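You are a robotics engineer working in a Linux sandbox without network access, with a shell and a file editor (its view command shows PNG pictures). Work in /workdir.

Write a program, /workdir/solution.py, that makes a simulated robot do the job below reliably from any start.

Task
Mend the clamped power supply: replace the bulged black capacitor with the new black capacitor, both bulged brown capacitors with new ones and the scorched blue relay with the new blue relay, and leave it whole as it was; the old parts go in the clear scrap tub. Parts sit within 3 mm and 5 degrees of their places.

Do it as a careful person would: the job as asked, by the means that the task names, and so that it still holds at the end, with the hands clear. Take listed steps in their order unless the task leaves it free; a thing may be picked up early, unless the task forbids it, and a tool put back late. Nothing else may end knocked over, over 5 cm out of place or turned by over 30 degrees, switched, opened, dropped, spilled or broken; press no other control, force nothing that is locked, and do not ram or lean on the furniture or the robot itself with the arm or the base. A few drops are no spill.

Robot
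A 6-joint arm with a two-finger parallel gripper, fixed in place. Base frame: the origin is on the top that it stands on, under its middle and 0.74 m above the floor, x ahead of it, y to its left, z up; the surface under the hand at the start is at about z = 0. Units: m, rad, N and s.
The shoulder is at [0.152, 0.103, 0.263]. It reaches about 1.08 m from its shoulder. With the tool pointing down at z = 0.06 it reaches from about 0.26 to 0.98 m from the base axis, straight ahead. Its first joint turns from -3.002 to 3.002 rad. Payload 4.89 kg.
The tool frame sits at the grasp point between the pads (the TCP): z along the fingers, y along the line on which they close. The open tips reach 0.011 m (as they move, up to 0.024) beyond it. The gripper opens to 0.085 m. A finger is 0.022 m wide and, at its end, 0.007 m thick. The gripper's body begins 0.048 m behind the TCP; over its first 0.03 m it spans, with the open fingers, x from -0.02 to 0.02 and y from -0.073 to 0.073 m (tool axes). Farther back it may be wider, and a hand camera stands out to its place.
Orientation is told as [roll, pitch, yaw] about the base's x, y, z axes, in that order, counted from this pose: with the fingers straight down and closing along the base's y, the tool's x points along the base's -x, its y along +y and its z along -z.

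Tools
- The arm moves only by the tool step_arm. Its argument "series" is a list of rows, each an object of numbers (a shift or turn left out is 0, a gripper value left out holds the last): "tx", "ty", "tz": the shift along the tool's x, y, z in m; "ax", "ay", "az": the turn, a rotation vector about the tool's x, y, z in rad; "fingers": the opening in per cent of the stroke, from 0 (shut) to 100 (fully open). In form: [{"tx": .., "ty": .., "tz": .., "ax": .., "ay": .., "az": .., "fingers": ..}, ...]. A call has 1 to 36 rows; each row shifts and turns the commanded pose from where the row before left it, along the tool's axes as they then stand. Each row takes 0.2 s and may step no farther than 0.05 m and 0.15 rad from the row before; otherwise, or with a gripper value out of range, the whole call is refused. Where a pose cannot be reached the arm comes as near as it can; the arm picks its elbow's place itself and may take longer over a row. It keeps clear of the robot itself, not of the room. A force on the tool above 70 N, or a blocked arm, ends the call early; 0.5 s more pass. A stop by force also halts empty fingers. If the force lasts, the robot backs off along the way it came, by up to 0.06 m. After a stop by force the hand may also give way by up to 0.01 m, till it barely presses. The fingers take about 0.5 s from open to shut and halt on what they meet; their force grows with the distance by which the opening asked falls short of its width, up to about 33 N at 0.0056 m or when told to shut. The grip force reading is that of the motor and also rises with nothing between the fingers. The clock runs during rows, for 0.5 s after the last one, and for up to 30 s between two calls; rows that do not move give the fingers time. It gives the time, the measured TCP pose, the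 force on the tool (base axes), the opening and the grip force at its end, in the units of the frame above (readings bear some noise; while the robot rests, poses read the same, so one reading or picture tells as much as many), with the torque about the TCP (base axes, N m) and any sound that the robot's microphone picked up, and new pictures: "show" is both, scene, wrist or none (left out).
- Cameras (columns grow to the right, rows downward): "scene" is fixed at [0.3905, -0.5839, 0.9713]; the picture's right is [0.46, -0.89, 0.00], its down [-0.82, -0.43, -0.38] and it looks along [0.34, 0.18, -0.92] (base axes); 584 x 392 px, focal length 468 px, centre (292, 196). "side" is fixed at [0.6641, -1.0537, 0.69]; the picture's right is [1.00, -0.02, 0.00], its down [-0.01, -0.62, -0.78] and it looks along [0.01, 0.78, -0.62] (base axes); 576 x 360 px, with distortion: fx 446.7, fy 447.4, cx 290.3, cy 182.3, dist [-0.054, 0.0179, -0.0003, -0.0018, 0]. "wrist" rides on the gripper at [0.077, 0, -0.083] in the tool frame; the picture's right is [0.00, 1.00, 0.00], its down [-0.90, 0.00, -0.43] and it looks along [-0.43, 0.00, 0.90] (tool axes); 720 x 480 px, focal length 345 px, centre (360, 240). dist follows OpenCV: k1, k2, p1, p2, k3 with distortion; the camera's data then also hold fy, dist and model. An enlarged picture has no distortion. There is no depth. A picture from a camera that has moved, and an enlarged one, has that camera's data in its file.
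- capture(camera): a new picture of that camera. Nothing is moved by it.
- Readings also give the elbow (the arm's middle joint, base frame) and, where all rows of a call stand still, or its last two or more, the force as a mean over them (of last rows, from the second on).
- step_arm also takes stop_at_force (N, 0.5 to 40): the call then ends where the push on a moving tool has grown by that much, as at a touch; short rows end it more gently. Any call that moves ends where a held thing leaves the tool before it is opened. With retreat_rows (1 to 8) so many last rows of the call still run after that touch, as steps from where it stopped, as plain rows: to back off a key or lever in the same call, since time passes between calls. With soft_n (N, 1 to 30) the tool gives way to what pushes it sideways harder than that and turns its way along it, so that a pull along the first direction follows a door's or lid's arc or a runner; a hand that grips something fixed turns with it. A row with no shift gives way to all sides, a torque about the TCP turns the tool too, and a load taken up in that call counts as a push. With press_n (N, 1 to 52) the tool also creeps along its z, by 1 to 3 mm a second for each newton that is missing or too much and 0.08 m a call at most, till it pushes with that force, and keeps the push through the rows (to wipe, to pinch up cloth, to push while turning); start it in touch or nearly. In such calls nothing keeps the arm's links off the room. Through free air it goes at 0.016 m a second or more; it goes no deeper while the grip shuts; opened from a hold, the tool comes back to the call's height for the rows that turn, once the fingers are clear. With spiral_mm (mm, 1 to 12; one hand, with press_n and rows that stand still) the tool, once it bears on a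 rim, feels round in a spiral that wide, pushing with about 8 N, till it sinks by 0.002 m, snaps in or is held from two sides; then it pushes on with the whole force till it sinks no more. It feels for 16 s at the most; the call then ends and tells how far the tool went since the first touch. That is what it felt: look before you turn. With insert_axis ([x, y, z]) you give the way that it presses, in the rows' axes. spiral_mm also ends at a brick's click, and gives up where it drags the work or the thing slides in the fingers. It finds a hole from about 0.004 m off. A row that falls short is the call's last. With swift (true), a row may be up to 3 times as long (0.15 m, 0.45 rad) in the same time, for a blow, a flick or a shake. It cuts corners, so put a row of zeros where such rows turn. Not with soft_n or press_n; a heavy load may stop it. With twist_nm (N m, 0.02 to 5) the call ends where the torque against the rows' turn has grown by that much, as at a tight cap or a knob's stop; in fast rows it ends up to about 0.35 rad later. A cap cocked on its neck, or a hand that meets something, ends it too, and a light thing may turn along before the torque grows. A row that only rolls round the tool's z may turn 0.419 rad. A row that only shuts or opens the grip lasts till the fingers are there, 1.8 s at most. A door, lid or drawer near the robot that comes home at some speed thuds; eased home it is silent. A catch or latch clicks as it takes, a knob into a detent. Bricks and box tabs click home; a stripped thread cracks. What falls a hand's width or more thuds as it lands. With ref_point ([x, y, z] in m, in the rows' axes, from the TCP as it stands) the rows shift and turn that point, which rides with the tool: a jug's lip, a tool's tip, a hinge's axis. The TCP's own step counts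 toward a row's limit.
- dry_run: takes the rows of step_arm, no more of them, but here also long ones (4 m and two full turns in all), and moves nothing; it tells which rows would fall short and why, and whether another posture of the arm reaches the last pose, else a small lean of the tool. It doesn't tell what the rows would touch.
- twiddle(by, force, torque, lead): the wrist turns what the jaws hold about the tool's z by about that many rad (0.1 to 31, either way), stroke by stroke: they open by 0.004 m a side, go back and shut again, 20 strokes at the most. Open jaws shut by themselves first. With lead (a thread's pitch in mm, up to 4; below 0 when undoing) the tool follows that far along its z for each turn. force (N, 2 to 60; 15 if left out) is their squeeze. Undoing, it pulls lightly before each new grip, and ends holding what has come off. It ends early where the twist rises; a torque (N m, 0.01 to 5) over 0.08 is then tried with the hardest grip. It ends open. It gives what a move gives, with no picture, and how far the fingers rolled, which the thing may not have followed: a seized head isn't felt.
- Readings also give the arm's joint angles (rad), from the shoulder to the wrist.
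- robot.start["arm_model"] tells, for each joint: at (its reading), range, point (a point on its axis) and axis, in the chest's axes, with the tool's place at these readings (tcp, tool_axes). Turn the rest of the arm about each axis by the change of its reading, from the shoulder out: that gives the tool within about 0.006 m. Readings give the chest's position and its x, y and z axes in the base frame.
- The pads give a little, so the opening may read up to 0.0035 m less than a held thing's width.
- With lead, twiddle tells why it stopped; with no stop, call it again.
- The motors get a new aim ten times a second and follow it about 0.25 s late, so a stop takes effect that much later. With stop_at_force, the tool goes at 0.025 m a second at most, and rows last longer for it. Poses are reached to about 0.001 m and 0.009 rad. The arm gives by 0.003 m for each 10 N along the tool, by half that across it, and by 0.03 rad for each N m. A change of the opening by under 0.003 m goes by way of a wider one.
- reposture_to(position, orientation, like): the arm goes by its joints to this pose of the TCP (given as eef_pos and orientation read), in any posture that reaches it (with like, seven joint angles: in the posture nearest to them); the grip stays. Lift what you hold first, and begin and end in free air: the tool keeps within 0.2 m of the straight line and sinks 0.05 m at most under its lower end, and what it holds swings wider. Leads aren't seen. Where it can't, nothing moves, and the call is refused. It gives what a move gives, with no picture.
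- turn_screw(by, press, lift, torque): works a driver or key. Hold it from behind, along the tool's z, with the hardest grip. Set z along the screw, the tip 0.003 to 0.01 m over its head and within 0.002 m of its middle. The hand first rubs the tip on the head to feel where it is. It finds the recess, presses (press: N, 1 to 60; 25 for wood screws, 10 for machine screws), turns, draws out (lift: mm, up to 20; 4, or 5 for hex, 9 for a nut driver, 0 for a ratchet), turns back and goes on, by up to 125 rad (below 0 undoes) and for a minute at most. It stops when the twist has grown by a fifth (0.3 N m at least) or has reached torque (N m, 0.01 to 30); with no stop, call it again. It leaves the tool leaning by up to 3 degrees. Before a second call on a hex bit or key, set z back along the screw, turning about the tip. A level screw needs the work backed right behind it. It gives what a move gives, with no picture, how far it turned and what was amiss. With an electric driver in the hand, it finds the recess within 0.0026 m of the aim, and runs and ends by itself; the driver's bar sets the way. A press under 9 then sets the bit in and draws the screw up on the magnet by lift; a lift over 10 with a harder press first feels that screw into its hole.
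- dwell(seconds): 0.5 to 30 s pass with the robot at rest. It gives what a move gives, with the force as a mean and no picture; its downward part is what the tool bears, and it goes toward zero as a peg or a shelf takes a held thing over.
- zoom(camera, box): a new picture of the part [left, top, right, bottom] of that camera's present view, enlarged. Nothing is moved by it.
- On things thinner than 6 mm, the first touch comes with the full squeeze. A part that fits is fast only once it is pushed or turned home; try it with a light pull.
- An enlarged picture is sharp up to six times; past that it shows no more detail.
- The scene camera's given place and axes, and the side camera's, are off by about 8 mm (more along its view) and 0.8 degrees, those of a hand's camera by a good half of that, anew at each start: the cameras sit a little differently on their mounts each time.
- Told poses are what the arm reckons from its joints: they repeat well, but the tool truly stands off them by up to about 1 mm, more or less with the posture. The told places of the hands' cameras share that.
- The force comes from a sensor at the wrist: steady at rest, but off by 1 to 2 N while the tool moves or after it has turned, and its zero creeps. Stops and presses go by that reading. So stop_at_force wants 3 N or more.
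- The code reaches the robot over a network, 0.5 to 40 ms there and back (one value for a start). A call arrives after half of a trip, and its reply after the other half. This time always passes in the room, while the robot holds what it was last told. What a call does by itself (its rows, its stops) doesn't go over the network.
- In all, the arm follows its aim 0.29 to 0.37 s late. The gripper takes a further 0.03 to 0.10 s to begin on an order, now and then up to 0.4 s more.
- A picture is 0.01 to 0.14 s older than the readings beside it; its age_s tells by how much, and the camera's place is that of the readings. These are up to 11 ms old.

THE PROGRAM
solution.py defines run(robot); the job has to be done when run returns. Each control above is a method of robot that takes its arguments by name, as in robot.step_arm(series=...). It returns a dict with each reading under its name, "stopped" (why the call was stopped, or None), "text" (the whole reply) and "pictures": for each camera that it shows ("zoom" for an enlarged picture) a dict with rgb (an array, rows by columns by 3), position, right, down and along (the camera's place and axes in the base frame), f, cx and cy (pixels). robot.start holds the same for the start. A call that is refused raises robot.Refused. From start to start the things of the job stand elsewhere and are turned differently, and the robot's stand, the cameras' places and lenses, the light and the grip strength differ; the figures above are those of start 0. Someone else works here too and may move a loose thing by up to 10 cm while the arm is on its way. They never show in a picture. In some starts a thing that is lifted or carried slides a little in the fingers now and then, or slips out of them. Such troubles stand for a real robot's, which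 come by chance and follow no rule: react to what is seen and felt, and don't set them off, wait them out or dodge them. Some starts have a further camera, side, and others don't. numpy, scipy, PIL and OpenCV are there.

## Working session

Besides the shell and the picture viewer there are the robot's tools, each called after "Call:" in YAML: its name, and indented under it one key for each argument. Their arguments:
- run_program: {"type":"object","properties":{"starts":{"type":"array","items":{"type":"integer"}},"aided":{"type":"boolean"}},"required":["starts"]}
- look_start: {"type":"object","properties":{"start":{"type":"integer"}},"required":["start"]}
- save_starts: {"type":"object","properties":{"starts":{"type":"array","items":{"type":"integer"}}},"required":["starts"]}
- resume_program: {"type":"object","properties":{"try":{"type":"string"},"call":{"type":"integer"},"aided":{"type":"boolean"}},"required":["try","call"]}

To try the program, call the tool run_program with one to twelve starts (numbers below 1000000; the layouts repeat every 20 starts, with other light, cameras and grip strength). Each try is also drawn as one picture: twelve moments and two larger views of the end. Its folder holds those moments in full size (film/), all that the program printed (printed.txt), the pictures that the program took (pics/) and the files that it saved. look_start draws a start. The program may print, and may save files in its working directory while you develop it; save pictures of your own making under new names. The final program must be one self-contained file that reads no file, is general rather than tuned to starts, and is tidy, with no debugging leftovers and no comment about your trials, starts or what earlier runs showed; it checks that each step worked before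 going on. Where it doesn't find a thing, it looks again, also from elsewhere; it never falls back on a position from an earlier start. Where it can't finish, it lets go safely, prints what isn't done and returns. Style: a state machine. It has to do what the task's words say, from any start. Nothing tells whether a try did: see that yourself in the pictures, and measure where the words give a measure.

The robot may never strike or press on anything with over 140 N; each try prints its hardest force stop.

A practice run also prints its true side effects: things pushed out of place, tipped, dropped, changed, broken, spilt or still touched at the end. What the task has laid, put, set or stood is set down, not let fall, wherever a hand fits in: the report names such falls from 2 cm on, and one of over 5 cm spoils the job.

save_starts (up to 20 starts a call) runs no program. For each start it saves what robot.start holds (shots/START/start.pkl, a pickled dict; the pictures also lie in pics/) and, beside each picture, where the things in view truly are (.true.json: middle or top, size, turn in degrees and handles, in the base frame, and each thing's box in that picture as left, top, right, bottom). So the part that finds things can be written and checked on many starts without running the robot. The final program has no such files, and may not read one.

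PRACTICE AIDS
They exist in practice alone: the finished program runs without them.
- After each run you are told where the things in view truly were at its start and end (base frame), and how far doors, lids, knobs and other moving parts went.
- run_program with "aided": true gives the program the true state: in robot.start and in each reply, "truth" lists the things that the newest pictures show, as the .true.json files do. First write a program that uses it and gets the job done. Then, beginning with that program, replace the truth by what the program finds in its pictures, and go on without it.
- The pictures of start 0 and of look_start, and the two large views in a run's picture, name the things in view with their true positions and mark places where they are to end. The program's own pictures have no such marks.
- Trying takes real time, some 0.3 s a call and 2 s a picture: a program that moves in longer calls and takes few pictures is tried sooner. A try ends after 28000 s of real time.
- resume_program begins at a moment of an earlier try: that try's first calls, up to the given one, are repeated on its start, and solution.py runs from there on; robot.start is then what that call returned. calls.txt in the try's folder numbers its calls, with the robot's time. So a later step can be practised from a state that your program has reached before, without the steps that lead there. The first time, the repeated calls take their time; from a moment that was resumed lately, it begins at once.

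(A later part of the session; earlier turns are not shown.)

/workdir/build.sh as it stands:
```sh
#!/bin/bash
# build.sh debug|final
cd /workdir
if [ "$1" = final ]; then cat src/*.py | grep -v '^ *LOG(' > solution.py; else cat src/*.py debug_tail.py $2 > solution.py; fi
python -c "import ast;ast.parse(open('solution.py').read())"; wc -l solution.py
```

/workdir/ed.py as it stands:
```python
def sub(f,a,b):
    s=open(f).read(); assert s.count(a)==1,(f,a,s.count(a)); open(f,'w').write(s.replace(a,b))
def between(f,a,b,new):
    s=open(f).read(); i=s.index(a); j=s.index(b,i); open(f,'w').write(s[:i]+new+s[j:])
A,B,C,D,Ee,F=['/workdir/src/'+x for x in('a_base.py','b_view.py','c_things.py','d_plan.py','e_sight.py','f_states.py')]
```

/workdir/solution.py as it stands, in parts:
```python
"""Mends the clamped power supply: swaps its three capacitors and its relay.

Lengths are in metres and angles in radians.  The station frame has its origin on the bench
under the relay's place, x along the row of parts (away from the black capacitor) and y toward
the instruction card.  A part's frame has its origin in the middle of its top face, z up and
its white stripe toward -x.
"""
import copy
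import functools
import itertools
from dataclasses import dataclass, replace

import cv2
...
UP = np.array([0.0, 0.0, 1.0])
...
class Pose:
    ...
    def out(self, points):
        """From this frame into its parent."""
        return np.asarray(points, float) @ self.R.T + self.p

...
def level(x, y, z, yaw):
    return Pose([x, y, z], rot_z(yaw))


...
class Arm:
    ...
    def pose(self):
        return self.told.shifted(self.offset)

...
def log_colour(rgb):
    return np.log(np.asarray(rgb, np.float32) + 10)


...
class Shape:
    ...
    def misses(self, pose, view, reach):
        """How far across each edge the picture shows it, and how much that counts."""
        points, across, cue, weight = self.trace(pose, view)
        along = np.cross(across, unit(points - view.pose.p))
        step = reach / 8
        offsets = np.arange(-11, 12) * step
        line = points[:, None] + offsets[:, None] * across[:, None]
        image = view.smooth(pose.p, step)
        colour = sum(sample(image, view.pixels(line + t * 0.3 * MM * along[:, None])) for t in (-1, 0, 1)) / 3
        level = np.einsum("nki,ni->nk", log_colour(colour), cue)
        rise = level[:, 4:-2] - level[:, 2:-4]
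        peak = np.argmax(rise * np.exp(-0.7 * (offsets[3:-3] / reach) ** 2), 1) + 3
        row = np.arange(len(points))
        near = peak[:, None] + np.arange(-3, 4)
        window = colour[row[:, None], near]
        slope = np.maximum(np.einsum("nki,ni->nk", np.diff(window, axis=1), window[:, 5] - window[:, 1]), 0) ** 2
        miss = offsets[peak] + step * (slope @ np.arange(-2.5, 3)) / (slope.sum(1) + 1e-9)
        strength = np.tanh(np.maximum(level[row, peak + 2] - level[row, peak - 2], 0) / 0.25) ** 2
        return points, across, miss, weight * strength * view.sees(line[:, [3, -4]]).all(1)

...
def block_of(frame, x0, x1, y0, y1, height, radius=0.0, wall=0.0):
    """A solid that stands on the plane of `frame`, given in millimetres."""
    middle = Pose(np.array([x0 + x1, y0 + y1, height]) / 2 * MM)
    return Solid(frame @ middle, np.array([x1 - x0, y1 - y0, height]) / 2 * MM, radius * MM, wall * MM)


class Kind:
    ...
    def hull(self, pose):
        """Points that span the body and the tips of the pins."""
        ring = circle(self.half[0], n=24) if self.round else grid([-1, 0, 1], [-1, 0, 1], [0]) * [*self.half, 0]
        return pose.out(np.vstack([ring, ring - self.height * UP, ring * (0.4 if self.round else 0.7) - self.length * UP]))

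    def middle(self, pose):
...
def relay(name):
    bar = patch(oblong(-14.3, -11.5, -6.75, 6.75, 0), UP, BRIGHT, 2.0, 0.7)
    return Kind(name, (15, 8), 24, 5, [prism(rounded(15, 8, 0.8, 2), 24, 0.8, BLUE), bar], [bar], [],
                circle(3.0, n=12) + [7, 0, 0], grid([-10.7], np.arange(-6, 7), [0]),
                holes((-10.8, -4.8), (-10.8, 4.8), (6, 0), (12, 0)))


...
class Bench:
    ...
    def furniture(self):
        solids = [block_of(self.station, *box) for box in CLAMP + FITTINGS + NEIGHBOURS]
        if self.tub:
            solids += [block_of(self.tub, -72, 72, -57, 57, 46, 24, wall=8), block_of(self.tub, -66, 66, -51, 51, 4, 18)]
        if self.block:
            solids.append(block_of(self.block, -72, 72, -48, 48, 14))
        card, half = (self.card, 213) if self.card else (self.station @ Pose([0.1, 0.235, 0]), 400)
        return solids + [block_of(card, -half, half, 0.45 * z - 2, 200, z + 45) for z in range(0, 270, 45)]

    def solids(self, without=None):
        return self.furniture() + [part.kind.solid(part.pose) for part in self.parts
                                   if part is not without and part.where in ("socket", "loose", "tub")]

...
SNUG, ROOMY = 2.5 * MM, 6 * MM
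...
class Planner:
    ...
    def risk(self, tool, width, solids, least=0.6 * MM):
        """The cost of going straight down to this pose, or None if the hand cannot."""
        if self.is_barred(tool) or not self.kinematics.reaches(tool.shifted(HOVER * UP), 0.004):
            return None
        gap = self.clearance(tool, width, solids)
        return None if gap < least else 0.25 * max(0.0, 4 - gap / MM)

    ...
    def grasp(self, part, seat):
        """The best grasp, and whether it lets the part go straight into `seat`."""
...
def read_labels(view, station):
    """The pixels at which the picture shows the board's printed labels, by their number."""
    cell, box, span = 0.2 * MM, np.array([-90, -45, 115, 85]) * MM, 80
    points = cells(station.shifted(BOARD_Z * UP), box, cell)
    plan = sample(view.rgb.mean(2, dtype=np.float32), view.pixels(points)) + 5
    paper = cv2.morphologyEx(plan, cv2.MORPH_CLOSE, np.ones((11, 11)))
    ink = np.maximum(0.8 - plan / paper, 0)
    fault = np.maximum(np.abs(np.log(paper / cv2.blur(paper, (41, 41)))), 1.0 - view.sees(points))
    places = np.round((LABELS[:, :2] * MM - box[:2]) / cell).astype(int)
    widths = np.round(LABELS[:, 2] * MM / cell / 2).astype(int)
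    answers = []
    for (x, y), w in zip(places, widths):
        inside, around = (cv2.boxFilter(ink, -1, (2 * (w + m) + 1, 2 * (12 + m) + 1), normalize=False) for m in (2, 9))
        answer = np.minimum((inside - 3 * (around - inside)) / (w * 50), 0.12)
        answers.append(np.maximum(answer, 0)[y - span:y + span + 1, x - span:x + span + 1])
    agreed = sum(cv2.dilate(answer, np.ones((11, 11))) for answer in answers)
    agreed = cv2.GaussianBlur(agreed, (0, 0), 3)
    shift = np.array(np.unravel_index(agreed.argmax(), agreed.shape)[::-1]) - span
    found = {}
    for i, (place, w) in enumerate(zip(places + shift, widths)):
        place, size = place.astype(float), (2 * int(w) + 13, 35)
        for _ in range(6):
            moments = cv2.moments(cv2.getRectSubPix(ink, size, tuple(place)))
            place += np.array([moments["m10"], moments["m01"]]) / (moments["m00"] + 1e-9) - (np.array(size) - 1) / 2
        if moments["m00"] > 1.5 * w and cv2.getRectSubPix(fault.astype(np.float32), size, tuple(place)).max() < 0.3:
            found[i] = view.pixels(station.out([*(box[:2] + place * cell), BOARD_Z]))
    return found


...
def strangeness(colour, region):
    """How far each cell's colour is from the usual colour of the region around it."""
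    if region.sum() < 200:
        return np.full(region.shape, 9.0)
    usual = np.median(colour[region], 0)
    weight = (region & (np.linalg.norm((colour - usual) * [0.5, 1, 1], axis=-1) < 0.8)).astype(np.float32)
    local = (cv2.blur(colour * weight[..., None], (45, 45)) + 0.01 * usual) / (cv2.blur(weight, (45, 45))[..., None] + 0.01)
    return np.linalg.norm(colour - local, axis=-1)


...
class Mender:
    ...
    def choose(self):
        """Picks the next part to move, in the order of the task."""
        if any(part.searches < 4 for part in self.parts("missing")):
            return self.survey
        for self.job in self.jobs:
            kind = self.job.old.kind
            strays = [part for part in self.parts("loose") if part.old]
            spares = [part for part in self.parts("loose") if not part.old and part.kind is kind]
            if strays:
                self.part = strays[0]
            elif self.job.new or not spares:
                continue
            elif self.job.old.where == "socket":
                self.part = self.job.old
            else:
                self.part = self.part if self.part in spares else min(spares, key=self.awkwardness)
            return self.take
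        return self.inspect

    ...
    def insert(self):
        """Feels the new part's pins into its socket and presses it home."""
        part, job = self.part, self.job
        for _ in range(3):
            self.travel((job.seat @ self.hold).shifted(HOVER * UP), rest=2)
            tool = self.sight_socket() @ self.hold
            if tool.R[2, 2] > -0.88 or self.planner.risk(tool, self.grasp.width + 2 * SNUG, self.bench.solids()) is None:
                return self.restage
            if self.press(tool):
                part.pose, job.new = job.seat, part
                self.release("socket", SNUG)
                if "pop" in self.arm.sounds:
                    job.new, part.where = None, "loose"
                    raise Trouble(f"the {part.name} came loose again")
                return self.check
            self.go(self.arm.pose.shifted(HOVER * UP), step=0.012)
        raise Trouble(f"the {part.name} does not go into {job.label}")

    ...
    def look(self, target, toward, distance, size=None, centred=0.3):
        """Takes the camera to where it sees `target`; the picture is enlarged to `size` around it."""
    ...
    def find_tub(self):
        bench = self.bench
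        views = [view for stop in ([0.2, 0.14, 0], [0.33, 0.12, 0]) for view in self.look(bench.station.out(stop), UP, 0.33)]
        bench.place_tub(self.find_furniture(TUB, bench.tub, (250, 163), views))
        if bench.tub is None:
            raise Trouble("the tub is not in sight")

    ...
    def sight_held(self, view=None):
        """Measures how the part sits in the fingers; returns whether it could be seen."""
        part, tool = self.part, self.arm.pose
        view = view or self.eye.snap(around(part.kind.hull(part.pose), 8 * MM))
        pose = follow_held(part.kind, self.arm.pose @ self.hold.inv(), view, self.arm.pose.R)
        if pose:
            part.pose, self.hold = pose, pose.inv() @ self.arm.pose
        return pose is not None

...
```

```bash
cd /workdir && for n in 511 640 1068 1433 1553; do sed -n ${n}p solution.py; done; python - <<'EOF'
from ed import *
sub(C,"""        return pose.out(np.vstack([ring, ring - self.height * UP, ring * (0.4 if self.round else 0.7) - self.length * UP]))
""","""        pins = ring * (0.4 if self.round else 0.7)
        return pose.out(np.vstack([ring, ring - self.height * UP, pins - self.length * UP]))
""")
sub(C,"""            solids += [block_of(self.tub, -72, 72, -57, 57, 46, 24, wall=8), block_of(self.tub, -66, 66, -51, 51, 4, 18)]
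""","""            solids.append(block_of(self.tub, -72, 72, -57, 57, 46, 24, wall=8))
            solids.append(block_of(self.tub, -66, 66, -51, 51, 4, 18))
""")
sub(Ee,"""    local = (cv2.blur(colour * weight[..., None], (45, 45)) + 0.01 * usual) / (cv2.blur(weight, (45, 45))[..., None] + 0.01)
    return np.linalg.norm(colour - local, axis=-1)
""","""    total, count = cv2.blur(colour * weight[..., None], (45, 45)), cv2.blur(weight, (45, 45))[..., None]
    return np.linalg.norm(colour - (total + 0.01 * usual) / (count + 0.01), axis=-1)
""")
sub(F,"""            if tool.R[2, 2] > -0.88 or self.planner.risk(tool, self.grasp.width + 2 * SNUG, self.bench.solids()) is None:
""","""            risk = self.planner.risk(tool, self.grasp.width + 2 * SNUG, self.bench.solids())
            if tool.R[2, 2] > -0.88 or risk is None:
""")
sub(F,"""        views = [view for stop in ([0.2, 0.14, 0], [0.33, 0.12, 0]) for view in self.look(bench.station.out(stop), UP, 0.33)]
""","""        stops = bench.station.out([[0.2, 0.14, 0], [0.33, 0.12, 0]])
        views = [view for stop in stops for view in self.look(stop, UP, 0.33)]
""")
sub(F,"        part, tool = self.part, self.arm.pose\n        view = view or","        part = self.part\n        view = view or")
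sub(Ee,"""        inside, around = (cv2.boxFilter(ink, -1, (2 * (w + m) + 1, 2 * (12 + m) + 1), normalize=False) for m in (2, 9))
        answer = np.minimum((inside - 3 * (around - inside)) / (w * 50), 0.12)
""","""        inside, wider = (cv2.boxFilter(ink, -1, (2 * (w + m) + 1, 2 * (12 + m) + 1), normalize=False) for m in (2, 9))
        answer = np.minimum((inside - 3 * (wider - inside)) / (w * 50), 0.12)
""")
sub(B,"""        level = np.einsum("nki,ni->nk", log_colour(colour), cue)
        rise = level[:, 4:-2] - level[:, 2:-4]
""","""        tone = np.einsum("nki,ni->nk", log_colour(colour), cue)
        rise = tone[:, 4:-2] - tone[:, 2:-4]
""")
sub(B,"np.maximum(level[row, peak + 2] - level[row, peak - 2], 0)","np.maximum(tone[row, peak + 2] - tone[row, peak - 2], 0)")
sub(A,'''"""Mends the clamped power supply: swaps its three capacitors and its relay.

''','''"""Mends the clamped power supply: swaps its three capacitors and its relay.

The job is the state machine `Mender`:

    locate -> calibrate -> survey (-> comb) -> choose -> ... -> inspect -> finish
    choose -> take -> scrap -> choose                  for an old part
    choose -> take -> insert -> check -> choose        for a new part
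    choose -> take -> restage -> choose                for a new part that needs another grip

A step that does not work leads to `recover`, and too many of them to `finish`.

''')
EOF
./build.sh final; python lint.py; grep -n -i -E "trial|start [0-9]|layout|debug|TODO|truth|run [0-9]" solution.py; grep -n "#" solution.py | cut -c1-140; sed -n '/def take/,/def scrap/p' solution.py
```

```text
        return pose.out(np.vstack([ring, ring - self.height * UP, ring * (0.4 if self.round else 0.7) - self.length * UP]))
            solids += [block_of(self.tub, -72, 72, -57, 57, 46, 24, wall=8), block_of(self.tub, -66, 66, -51, 51, 4, 18)]
    local = (cv2.blur(colour * weight[..., None], (45, 45)) + 0.01 * usual) / (cv2.blur(weight, (45, 45))[..., None] + 0.01)
            if tool.R[2, 2] > -0.88 or self.planner.risk(tool, self.grasp.width + 2 * SNUG, self.bench.solids()) is None:
        views = [view for stop in ([0.2, 0.14, 0], [0.33, 0.12, 0]) for view in self.look(bench.station.out(stop), UP, 0.33)]
1735 solution.py
unread attributes set()
undefined set()
37:# ---------------------------------------------------------------------------- geometry
122:# ---------------------------------------------------------------------------- the arm
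252:# ---------------------------------------------------------------------------- pictures
315:# ---------------------------------------------------------------------------- shapes and their edges
469:# ---------------------------------------------------------------------------- the things of the job
587:# The design of the station, in millimetres in its own frame.
686:# ---------------------------------------------------------------------------- planning
692:LITTER = 36 * MM  # what may lie about unseen is no taller than this and the usual gap
952:# ---------------------------------------------------------------------------- finding things
1224:# ---------------------------------------------------------------------------- the state machine
1226:# Turn and lean of the hand, and the camera's place in the station frame in millimetres.
1267:    # -- states
1506:    # -- knowledge
1518:    # -- looking
1644:    # -- moving
    def take(self):
        """Grips the chosen part, pulls it free and lifts it."""
        part, seated = self.part, self.part.where == "socket"
        direct = self.hover_over(part)
        if not seated:
            self.sight(part, 12 * MM)
            direct = self.hover_over(part)
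        tool = part.pose @ self.grasp.tool
        self.arm.move(tool, step=5 * MM, rest=1, stop_at_force=7)
        if np.linalg.norm(self.arm.pose.p - tool.p) > 3 * MM:
            self.planner.barred.append(tool)
            part.where = "missing" if self.arm.stopped and not seated else part.where
            raise Trouble(f"the fingers did not get down beside the {part.name}")
        if not seated:
            self.centre_on(part)
        planned = part.pose @ self.grasp.tool
        self.arm.grip(0.0)
        if self.grasp.squared and self.arm.width < self.grasp.width - 3 * MM:
            self.grasp = replace(self.grasp.squared, width=max(self.arm.width, self.grasp.squared.width))
        if not -5 * MM < self.arm.width - self.grasp.width < 2 * MM:
            part.where = "missing"
            raise Trouble(f"the {part.name} is not between the fingers")
        off = planned.into(self.arm.pose.p) * [1, 0, 1]
        self.hold, part.where, part.confirmed = self.grasp.tool @ Pose(off), "hand", False
        self.go(self.arm.pose.shifted(14 * MM * UP), step=3.5 * MM)
        return self.scrap if part.old else self.insert if direct else self.restage

    def scrap(self):
```

Call:
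run_program:
  starts: [1000,1021,1042,1063,1084,1105,1126,1147,1168,1189]

```text
start 1000: the program ran to its end; ended at 286 s after 167 calls; force stops 0; side effects: none; picture: runs/019_start1000/film.png
truly, at the start (base frame, m): new black capacitor middle [0.761, -0.571, 0.021], turned 67.0 degrees; new brown capacitor middle [0.566, -0.465, 0.018], turned -167.0 degrees; new brown capacitor middle [0.631, -0.426, 0.018], turned 104.0 degrees; new blue relay middle [0.531, -0.354, 0.015], turned 25.0 degrees; bulged black capacitor middle [0.525, -0.239, 0.045], turned -45.0 degrees; bulged brown capacitor middle [0.593, -0.315, 0.042], turned -45.0 degrees; bulged brown capacitor middle [0.616, -0.338, 0.042], turned -45.0 degrees; scorched blue relay middle [0.557, -0.285, 0.04], turned -45.0 degrees; tub top [0.849, -0.346, 0.004], turned -45.0 degrees
truly, at the end (base frame, m): new black capacitor middle [0.525, -0.239, 0.045], turned -45.0 degrees; new brown capacitor middle [0.616, -0.339, 0.042], turned -45.0 degrees; new brown capacitor middle [0.593, -0.315, 0.042], turned -45.0 degrees; new blue relay middle [0.557, -0.285, 0.04], turned -45.0 degrees; bulged black capacitor middle [0.88, -0.374, 0.025], turned -46.0 degrees; bulged brown capacitor middle [0.859, -0.345, 0.022], turned -62.0 degrees; bulged brown capacitor middle [0.846, -0.381, 0.022], turned -135.0 degrees; scorched blue relay middle [0.838, -0.315, 0.019], turned -45.0 degrees; tub top [0.849, -0.346, 0.004], turned -45.0 degrees; new parts block middle [0.746, -0.449, 0.007], turned -45.0 degrees; white spacer middle [0.377, -0.123, 0.02], turned -45.0 degrees; wing nut middle [0.404, -0.086, 0.023], turned -45.0 degrees; white spacer middle [0.35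, -0.095, 0.02], turned -45.0 degrees; black knob middle [0.436, -0.054, 0.022], turned -45.0 degrees; clear scrap tub middle [0.849, -0.346, 0.023], turned -45.0 degrees; brass thumb nut middle [0.368, -0.049, 0.021], turned -45.0 degrees
The power supply is mended.

start 1021: the program ran to its end; ended at 289 s after 179 calls; force stops 0; side effects: none; picture: runs/019_start1021/film.png
truly, at the start (base frame, m): new black capacitor middle [0.593, -0.508, 0.021], turned -147.0 degrees; new brown capacitor middle [0.789, -0.404, 0.018], turned -40.0 degrees; new brown capacitor middle [0.755, -0.564, 0.018], turned -44.0 degrees; new blue relay middle [0.613, -0.437, 0.015], turned -54.0 degrees; bulged black capacitor middle [0.525, -0.239, 0.045], turned -45.0 degrees; bulged brown capacitor middle [0.593, -0.315, 0.042], turned -45.0 degrees; bulged brown capacitor middle [0.616, -0.339, 0.042], turned -45.0 degrees; scorched blue relay middle [0.556, -0.285, 0.04], turned -45.0 degrees; tub top [0.849, -0.346, 0.004], turned -45.0 degrees; white spacer middle [0.377, -0.123, 0.02], turned -45.0 degrees; white spacer middle [0.35, -0.095, 0.02], turned -45.0 degrees; white spacer middle [0.322, -0.068, 0.02], turned -45.0 degrees; wing nut middle [0.404, -0.086, 0.023], turned -45.0 degrees; white spacer middle [0.295, -0.04, 0.02], turned -45.0 degrees; brass thumb nut middle [0.368, -0.049, 0.021], turned -45.0 degrees
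truly, at the end (base frame, m): new black capacitor middle [0.525, -0.239, 0.045], turned -45.0 degrees; new brown capacitor middle [0.616, -0.339, 0.042], turned -45.0 degrees; new brown capacitor middle [0.593, -0.315, 0.042], turned -45.0 degrees; new blue relay middle [0.556, -0.285, 0.04], turned -45.0 degrees; bulged black capacitor middle [0.884, -0.37, 0.025], turned -45.0 degrees; bulged brown capacitor middle [0.859, -0.345, 0.022], turned -45.0 degrees; bulged brown capacitor middle [0.847, -0.383, 0.022], turned -135.0 degrees; scorched blue relay middle [0.834, -0.319, 0.019], turned -45.0 degrees; tub top [0.849, -0.347, 0.004], turned -45.0 degrees; new parts block middle [0.746, -0.449, 0.007], turned -45.0 degrees; white spacer middle [0.377, -0.123, 0.02], turned -45.0 degrees; wing nut middle [0.404, -0.086, 0.023], turned -45.0 degrees; white spacer middle [0.35, -0.095, 0.02], turned -45.0 degrees; black knob middle [0.436, -0.054, 0.022], turned -45.0 degrees; clear scrap tub middle [0.849, -0.347, 0.023], turned -45.0 degrees; brass thumb nut middle [0.368, -0.049, 0.021], turned -45.0 degrees
The power supply is mended.

start 1042: the program ran to its end; ended at 281 s after 166 calls; force stops 0; side effects: none; picture: runs/019_start1042/film.png
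truly, at the start (base frame, m): new black capacitor middle [0.474, -0.306, 0.021], turned 153.0 degrees; new brown capacitor middle [0.742, -0.546, 0.018], turned -148.0 degrees; new brown capacitor middle [0.664, -0.482, 0.018], turned -152.0 degrees; new blue relay middle [0.587, -0.478, 0.015], turned 7.0 degrees; bulged black capacitor middle [0.489, -0.204, 0.045], turned -45.0 degrees; bulged brown capacitor middle [0.557, -0.28, 0.042], turned -45.0 degrees; bulged brown capacitor middle [0.581, -0.303, 0.042], turned -45.0 degrees; scorched blue relay middle [0.521, -0.25, 0.04], turned -45.0 degrees; tub top [0.813, -0.311, 0.004], turned -45.0 degrees
truly, at the end (base frame, m): new black capacitor middle [0.489, -0.204, 0.045], turned -45.0 degrees; new brown capacitor middle [0.581, -0.303, 0.042], turned -45.0 degrees; new brown capacitor middle [0.557, -0.28, 0.042], turned -45.0 degrees; new blue relay middle [0.521, -0.25, 0.04], turned -45.0 degrees; bulged black capacitor middle [0.846, -0.339, 0.025], turned -45.0 degrees; bulged brown capacitor middle [0.824, -0.309, 0.022], turned -45.0 degrees; bulged brown capacitor middle [0.812, -0.347, 0.022], turned -135.0 degrees; scorched blue relay middle [0.799, -0.283, 0.019], turned -45.0 degrees; tub top [0.813, -0.311, 0.004], turned -45.0 degrees; new parts block middle [0.711, -0.414, 0.007], turned -45.0 degrees; white spacer middle [0.342, -0.087, 0.02], turned -45.0 degrees; wing nut middle [0.369, -0.051, 0.023], turned -45.0 degrees; black knob middle [0.401, -0.019, 0.022], turned -45.0 degrees; clear scrap tub middle [0.813, -0.311, 0.023], turned -45.0 degrees; orange blade fuse middle [0.424, 0.022, 0.017], turned -45.0 degrees; black knob middle [0.364, 0.018, 0.022], turned -45.0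 degrees
The power supply is mended.

start 1063: the program ran to its end; ended at 358 s after 199 calls; force stops 0; side effects: none; picture: runs/019_start1063/film.png
truly, at the start (base frame, m): new black capacitor middle [0.388, -0.204, 0.015], turned -80.0 degrees; new brown capacitor middle [0.793, -0.358, 0.018], turned 141.0 degrees; new brown capacitor middle [0.483, -0.376, 0.018], turned 82.0 degrees; new blue relay middle [0.422, -0.279, 0.015], turned -101.0 degrees; bulged black capacitor middle [0.419, -0.133, 0.045], turned -45.0 degrees; bulged brown capacitor middle [0.487, -0.209, 0.042], turned -45.0 degrees; bulged brown capacitor middle [0.51, -0.232, 0.042], turned -45.0 degrees; scorched blue relay middle [0.45, -0.179, 0.04], turned -45.0 degrees; tub top [0.743, -0.24, 0.004], turned -45.0 degrees; new parts block middle [0.64, -0.343, 0.007], turned -45.0 degrees; white spacer middle [0.271, -0.017, 0.02], turned -45.0 degrees
truly, at the end (base frame, m): new black capacitor middle [0.419, -0.133, 0.045], turned -45.0 degrees; new brown capacitor middle [0.51, -0.232, 0.042], turned -45.0 degrees; new brown capacitor middle [0.487, -0.209, 0.042], turned -45.0 degrees; new blue relay middle [0.45, -0.179, 0.04], turned -45.0 degrees; bulged black capacitor middle [0.779, -0.263, 0.025], turned -45.0 degrees; bulged brown capacitor middle [0.759, -0.234, 0.022], turned -45.0 degrees; bulged brown capacitor middle [0.742, -0.276, 0.022], turned -151.0 degrees; scorched blue relay middle [0.733, -0.209, 0.019], turned -45.0 degrees; tub top [0.743, -0.24, 0.004], turned -45.0 degrees; new parts block middle [0.64, -0.343, 0.007], turned -45.0 degrees; black knob middle [0.33, 0.052, 0.022], turned -45.0 degrees; clear scrap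 tub middle [0.743, -0.24, 0.023], turned -45.0 degrees; black knob middle [0.293, 0.089, 0.022], turned -45.0 degrees; black heat sink middle [0.394, 0.115, 0.026], turned -45.0 degrees; small parts block middle [0.293, 0.089, 0.01], turned -45.0 degrees; blue filter capacitor middle [0.357, 0.152, 0.026], turned -45.0 degrees
The power supply is mended.

start 1084: the program ran to its end; ended at 281 s after 167 calls; force stops 0; side effects: none; picture: runs/019_start1084/film.png
truly, at the start (base frame, m): new black capacitor middle [0.581, -0.333, 0.021], turned -82.0 degrees; new brown capacitor middle [0.881, -0.368, 0.018], turned 50.0 degrees; new brown capacitor middle [0.723, -0.473, 0.018], turned -149.0 degrees; new blue relay middle [0.6, -0.446, 0.015], turned -154.0 degrees; bulged black capacitor middle [0.454, -0.168, 0.045], turned -45.0 degrees; bulged brown capacitor middle [0.522, -0.245, 0.042], turned -45.0 degrees; bulged brown capacitor middle [0.545, -0.268, 0.042], turned -45.0 degrees; scorched blue relay middle [0.486, -0.214, 0.04], turned -45.0 degrees; tub top [0.778, -0.276, 0.004], turned -45.0 degrees
truly, at the end (base frame, m): new black capacitor middle [0.454, -0.168, 0.045], turned -45.0 degrees; new brown capacitor middle [0.545, -0.268, 0.042], turned -45.0 degrees; new brown capacitor middle [0.522, -0.245, 0.042], turned -45.0 degrees; new blue relay middle [0.486, -0.214, 0.04], turned -44.0 degrees; bulged black capacitor middle [0.814, -0.3, 0.025], turned -46.0 degrees; bulged brown capacitor middle [0.789, -0.275, 0.022], turned -45.0 degrees; bulged brown capacitor middle [0.776, -0.312, 0.022], turned -136.0 degrees; scorched blue relay middle [0.767, -0.245, 0.019], turned -45.0 degrees; tub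 top [0.778, -0.276, 0.004], turned -45.0 degrees; new parts block middle [0.675, -0.378, 0.007], turned -45.0 degrees; white spacer middle [0.307, -0.052, 0.02], turned -45.0 degrees; wing nut middle [0.334, -0.016, 0.023], turned -45.0 degrees; white spacer middle [0.279, -0.024, 0.02], turned -45.0 degrees; black knob middle [0.366, 0.016, 0.022], turned -45.0 degrees; clear scrap tub middle [0.778, -0.276, 0.023], turned -45.0 degrees; brass thumb nut middle [0.297, 0.021, 0.021], turned -45.0 degrees
The power supply is mended.

start 1105: the program ran to its end; ended at 396 s after 226 calls; force stops 0; side effects: none; picture: runs/019_start1105/film.png
truly, at the start (base frame, m): new black capacitor middle [0.392, -0.196, 0.021], turned -99.0 degrees; new brown capacitor middle [0.451, -0.287, 0.018], turned 140.0 degrees; new brown capacitor middle [0.52, -0.317, 0.018], turned -28.0 degrees; new blue relay middle [0.576, -0.397, 0.015], turned 134.0 degrees; bulged black capacitor middle [0.419, -0.133, 0.045], turned -45.0 degrees; bulged brown capacitor middle [0.486, -0.209, 0.042], turned -45.0 degrees; bulged brown capacitor middle [0.51, -0.233, 0.042], turned -45.0 degrees; scorched blue relay middle [0.45, -0.179, 0.04], turned -45.0 degrees; tub top [0.742, -0.24, 0.004], turned -45.0 degrees
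truly, at the end (base frame, m): new black capacitor middle [0.419, -0.133, 0.045], turned -45.0 degrees; new brown capacitor middle [0.487, -0.209, 0.042], turned -45.0 degrees; new brown capacitor middle [0.51, -0.233, 0.042], turned -45.0 degrees; new blue relay middle [0.45, -0.179, 0.04], turned -45.0 degrees; bulged black capacitor middle [0.778, -0.264, 0.025], turned -46.0 degrees; bulged brown capacitor middle [0.757, -0.235, 0.022], turned -45.0 degrees; bulged brown capacitor middle [0.741, -0.277, 0.022], turned -135.0 degrees; scorched blue relay middle [0.732, -0.209, 0.019], turned -45.0 degrees; tub top [0.743, -0.24, 0.004], turned -45.0 degrees; new parts block middle [0.64, -0.343, 0.007], turned -45.0 degrees; white spacer middle [0.271, -0.017, 0.02], turned -45.0 degrees; wing nut middle [0.298, 0.02, 0.023], turned -45.0 degrees; white spacer middle [0.244, 0.011, 0.02], turned -45.0 degrees; black knob middle [0.33, 0.052, 0.022], turned -45.0 degrees; clear scrap tub middle [0.743, -0.24, 0.023], turned -45.0 degrees; brass thumb nut middle [0.262, 0.057, 0.021], turned -45.0 degrees
take: the new black capacitor is not seen where it was
The power supply is mended.

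start 1126: the program ran to its end; ended at 366 s after 204 calls; force stops 0; side effects: none; picture: runs/019_start1126/film.png
truly, at the start (base frame, m): new black capacitor middle [0.683, -0.141, 0.021], turned -155.0 degrees; new brown capacitor middle [0.555, -0.378, 0.018], turned 82.0 degrees; new brown capacitor middle [0.747, -0.461, 0.011], turned 60.0 degrees; new blue relay middle [0.604, -0.501, 0.015], turned -31.0 degrees; bulged black capacitor middle [0.454, -0.168, 0.045], turned -45.0 degrees; bulged brown capacitor middle [0.522, -0.244, 0.042], turned -45.0 degrees; bulged brown capacitor middle [0.545, -0.268, 0.042], turned -45.0 degrees; scorched blue relay middle [0.486, -0.214, 0.04], turned -45.0 degrees; tub top [0.778, -0.275, 0.004], turned -45.0 degrees; black heat sink middle [0.429, 0.08, 0.026], turned -45.0 degrees; blue filter capacitor middle [0.392, 0.117, 0.026], turned -45.0 degrees; orange blade fuse middle [0.388, 0.057, 0.017], turned -45.0 degrees; black knob middle [0.366, 0.016, 0.022], turned -45.0 degrees; leaflet middle [0.872, -0.109, 0.133], turned -41.0 degrees; blue filter capacitor middle [0.356, 0.154, 0.026], turned -45.0 degrees; red tone card middle [0.333, 0.113, 0.025], turned -45.0 degrees
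truly, at the end (base frame, m): new black capacitor middle [0.454, -0.168, 0.045], turned -45.0 degrees; new brown capacitor middle [0.522, -0.245, 0.042], turned -45.0 degrees; new brown capacitor middle [0.545, -0.268, 0.042], turned -45.0 degrees; new blue relay middle [0.486, -0.214, 0.04], turned -45.0 degrees; bulged black capacitor middle [0.811, -0.304, 0.025], turned -46.0 degrees; bulged brown capacitor middle [0.807, -0.256, 0.022], turned 44.0 degrees; bulged brown capacitor middle [0.777, -0.311, 0.022], turned -136.0 degrees; scorched blue relay middle [0.764, -0.274, 0.019], turned -46.0 degrees; tub top [0.778, -0.276, 0.004], turned -45.0 degrees; new parts block middle [0.682, -0.37, 0.007], turned -38.0 degrees; white spacer middle [0.307, -0.052, 0.02], turned -45.0 degrees; wing nut middle [0.334, -0.015, 0.023], turned -45.0 degrees; white spacer middle [0.279, -0.024, 0.02], turned -45.0 degrees; black knob middle [0.366, 0.016, 0.022], turned -45.0 degrees; clear scrap tub middle [0.778, -0.276, 0.023], turned -45.0 degrees; brass thumb nut middle [0.297, 0.021, 0.021], turned -45.0 degrees
The power supply is mended.

start 1147: the program ran to its end; ended at 620 s after 408 calls; force stops 0; side effects: none; picture: runs/019_start1147/film.png
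truly, at the start (base frame, m): new black capacitor middle [0.709, -0.335, 0.015], turned -78.0 degrees; new brown capacitor middle [0.793, -0.196, 0.018], turned 120.0 degrees; new brown capacitor middle [0.795, -0.554, 0.018], turned 28.0 degrees; new blue relay middle [0.586, -0.406, 0.015], turned -4.0 degrees; bulged black capacitor middle [0.525, -0.239, 0.045], turned -45.0 degrees; bulged brown capacitor middle [0.593, -0.315, 0.042], turned -45.0 degrees; bulged brown capacitor middle [0.616, -0.338, 0.042], turned -45.0 degrees; scorched blue relay middle [0.557, -0.285, 0.04], turned -45.0 degrees; tub top [0.849, -0.346, 0.004], turned -45.0 degrees; blue filter capacitor middle [0.463, 0.046, 0.026], turned -45.0 degrees; black heat sink middle [0.5, 0.009, 0.026], turned -45.0 degrees; red tone card middle [0.404, 0.042, 0.025], turned -45.0 degrees; blue filter capacitor middle [0.426, 0.083, 0.026], turned -45.0 degrees; orange blade fuse middle [0.459, -0.013, 0.017], turned -45.0 degrees; black knob middle [0.4, -0.018, 0.022], turned -45.0 degrees; black knob middle [0.436, -0.054, 0.022], turned -45.0 degrees
truly, at the end (base frame, m): new black capacitor middle [0.525, -0.239, 0.045], turned -45.0 degrees; new brown capacitor middle [0.593, -0.315, 0.042], turned -45.0 degrees; new brown capacitor middle [0.616, -0.339, 0.042], turned -45.0 degrees; new blue relay middle [0.557, -0.285, 0.04], turned -44.0 degrees; bulged black capacitor middle [0.884, -0.37, 0.025], turned -45.0 degrees; bulged brown capacitor middle [0.859, -0.345, 0.022], turned -45.0 degrees; bulged brown capacitor middle [0.846, -0.383, 0.022], turned -135.0 degrees; scorched blue relay middle [0.837, -0.315, 0.019], turned -45.0 degrees; tub top [0.849, -0.346, 0.004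], turned -45.0 degrees; new parts block middle [0.746, -0.449, 0.007], turned -45.0 degrees; white spacer middle [0.35, -0.095, 0.02], turned -45.0 degrees; black knob middle [0.436, -0.054, 0.022], turned -45.0 degrees; clear scrap tub middle [0.849, -0.346, 0.023], turned -45.0 degrees; brass thumb nut middle [0.368, -0.049, 0.021], turned -45.0 degrees; orange blade fuse middle [0.459, -0.013, 0.017], turned -45.0 degrees; white spacer middle [0.322, -0.067, 0.02], turned -45.0 degrees
The power supply is mended.

start 1168: the program ran to its end; ended at 392 s after 217 calls; force stops 0; side effects: none; picture: runs/019_start1168/film.png
truly, at the start (base frame, m): new black capacitor middle [0.446, -0.259, 0.021], turned -21.0 degrees; new brown capacitor middle [0.904, -0.564, 0.018], turned 114.0 degrees; new brown capacitor middle [0.765, -0.288, 0.018], turned 77.0 degrees; new blue relay middle [0.557, -0.553, 0.015], turned 102.0 degrees; bulged black capacitor middle [0.56, -0.274, 0.045], turned -45.0 degrees; bulged brown capacitor middle [0.628, -0.35, 0.042], turned -45.0 degrees; bulged brown capacitor middle [0.651, -0.374, 0.042], turned -45.0 degrees; scorched blue relay middle [0.592, -0.32, 0.04], turned -45.0 degrees; tub top [0.884, -0.381, 0.004], turned -45.0 degrees; red tone card middle [0.439, 0.007, 0.025], turned -45.0 degrees; blue filter capacitor middle [0.499, 0.011, 0.026], turned -45.0 degrees; black knob middle [0.435, -0.053, 0.022], turned -45.0 degrees; blue filter capacitor middle [0.462, 0.048, 0.026], turned -45.0 degrees; red knob middle [0.398, -0.016, 0.022], turned -45.0 degrees; black heat sink middle [0.535, -0.026, 0.026], turned -45.0 degrees; orange blade fuse middle [0.494, -0.049, 0.017], turned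 -45.0 degrees
truly, at the end (base frame, m): new black capacitor middle [0.56, -0.274, 0.045], turned -45.0 degrees; new brown capacitor middle [0.651, -0.374, 0.042], turned -45.0 degrees; new brown capacitor middle [0.628, -0.351, 0.042], turned -45.0 degrees; new blue relay middle [0.592, -0.32, 0.04], turned -45.0 degrees; bulged black capacitor middle [0.916, -0.41, 0.025], turned -78.0 degrees; bulged brown capacitor middle [0.891, -0.384, 0.022], turned -60.0 degrees; bulged brown capacitor middle [0.865, -0.359, 0.022], turned -60.0 degrees; scorched blue relay middle [0.873, -0.41, 0.019], turned 45.0 degrees; tub top [0.884, -0.382, 0.004], turned -45.0 degrees; new parts block middle [0.782, -0.484, 0.007], turned -45.0 degrees; black knob middle [0.472, -0.09, 0.022], turned -45.0 degrees; clear scrap tub middle [0.884, -0.382, 0.023], turned -45.0 degrees; black knob middle [0.435, -0.053, 0.022], turned -45.0 degrees; black heat sink middle [0.535, -0.026, 0.026], turned -45.0 degrees; small parts block middle [0.435, -0.053, 0.01], turned -45.0 degrees; blue filter capacitor middle [0.499, 0.011, 0.026], turned -45.0 degrees
The power supply is mended.

start 1189: the program ran to its end; ended at 281 s after 167 calls; force stops 0; side effects: none; picture: runs/019_start1189/film.png
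truly, at the start (base frame, m): new black capacitor middle [0.685, -0.537, 0.021], turned -158.0 degrees; new brown capacitor middle [0.52, -0.364, 0.018], turned 109.0 degrees; new brown capacitor middle [0.871, -0.486, 0.018], turned 6.0 degrees; new blue relay middle [0.797, -0.48, 0.015], turned 122.0 degrees; bulged black capacitor middle [0.489, -0.203, 0.045], turned -45.0 degrees; bulged brown capacitor middle [0.557, -0.28, 0.042], turned -45.0 degrees; bulged brown capacitor middle [0.581, -0.303, 0.042], turned -45.0 degrees; scorched blue relay middle [0.521, -0.249, 0.04], turned -45.0 degrees; tub top [0.813, -0.311, 0.004], turned -45.0 degrees; leaflet middle [0.881, -0.115, 0.133], turned -43.0 degrees; black heat sink middle [0.465, 0.045, 0.026], turned -45.0 degrees; clear scrap tub middle [0.813, -0.311, 0.023], turned -45.0 degrees; black knob middle [0.401, -0.019, 0.022], turned -45.0 degrees; orange blade fuse middle [0.424, 0.022, 0.017], turned -45.0 degrees; wing nut middle [0.369, -0.051, 0.023], turned -45.0 degrees; new parts block middle [0.711, -0.413, 0.007], turned -45.0 degrees
truly, at the end (base frame, m): new black capacitor middle [0.489, -0.204, 0.045], turned -45.0 degrees; new brown capacitor middle [0.557, -0.28, 0.042], turned -45.0 degrees; new brown capacitor middle [0.581, -0.303, 0.042], turned -45.0 degrees; new blue relay middle [0.521, -0.249, 0.04], turned -45.0 degrees; bulged black capacitor middle [0.845, -0.338, 0.025], turned -45.0 degrees; bulged brown capacitor middle [0.824, -0.309, 0.022], turned -45.0 degrees; bulged brown capacitor middle [0.811, -0.347, 0.022], turned -136.0 degrees; scorched blue relay middle [0.803, -0.28, 0.019], turned -45.0 degrees; tub top [0.813, -0.311, 0.004], turned -45.0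 degrees; new parts block middle [0.711, -0.413, 0.007], turned -45.0 degrees; wing nut middle [0.369, -0.051, 0.023], turned -45.0 degrees; black knob middle [0.401, -0.019, 0.022], turned -45.0 degrees; clear scrap tub middle [0.813, -0.311, 0.023], turned -45.0 degrees; brass thumb nut middle [0.332, -0.014, 0.021], turned -45.0 degrees; orange blade fuse middle [0.424, 0.022, 0.017], turned -45.0 degrees; black knob middle [0.364, 0.018, 0.022], turned -45.0 degrees
The power supply is mended.
```

```bash
cd /workdir && ls && python lint.py; wc -l solution.py; ls -d tries/* 2>/dev/null | tail -5
```

```text
build.sh
debug_tail.py
dev.py
ed.py
explib.py
flag.py
held.pkl
hook.py
hook2.py
lg.sh
lint.py
mont.py
old_collect.py
ov.py
pics
runs
shots
solution.py
src
src_015
start0
t1.py
t10.py
t11.py
t12.py
t13.py
t14.py
t15.py
t16.py
t17.py
t17_after.txt
t17_before.txt
t18.py
t19.py
t2.py
t20.py
t21.py
t22.py
t23.py
t24.py
t25.py
t3.py
t30.py
t31.py
t32.py
t33.py
t34.py
t35.py
t36.py
t37.py
t38.py
t39.py
t4.py
t40.py
t41.py
t42.py
t43.py
t5.py
t6.py
t7.py
t8.py
t9.py
t9_after.txt
t9_after2.txt
t9_before.txt
x1.py
unread attributes set()
undefined set()
1735 solution.py
```

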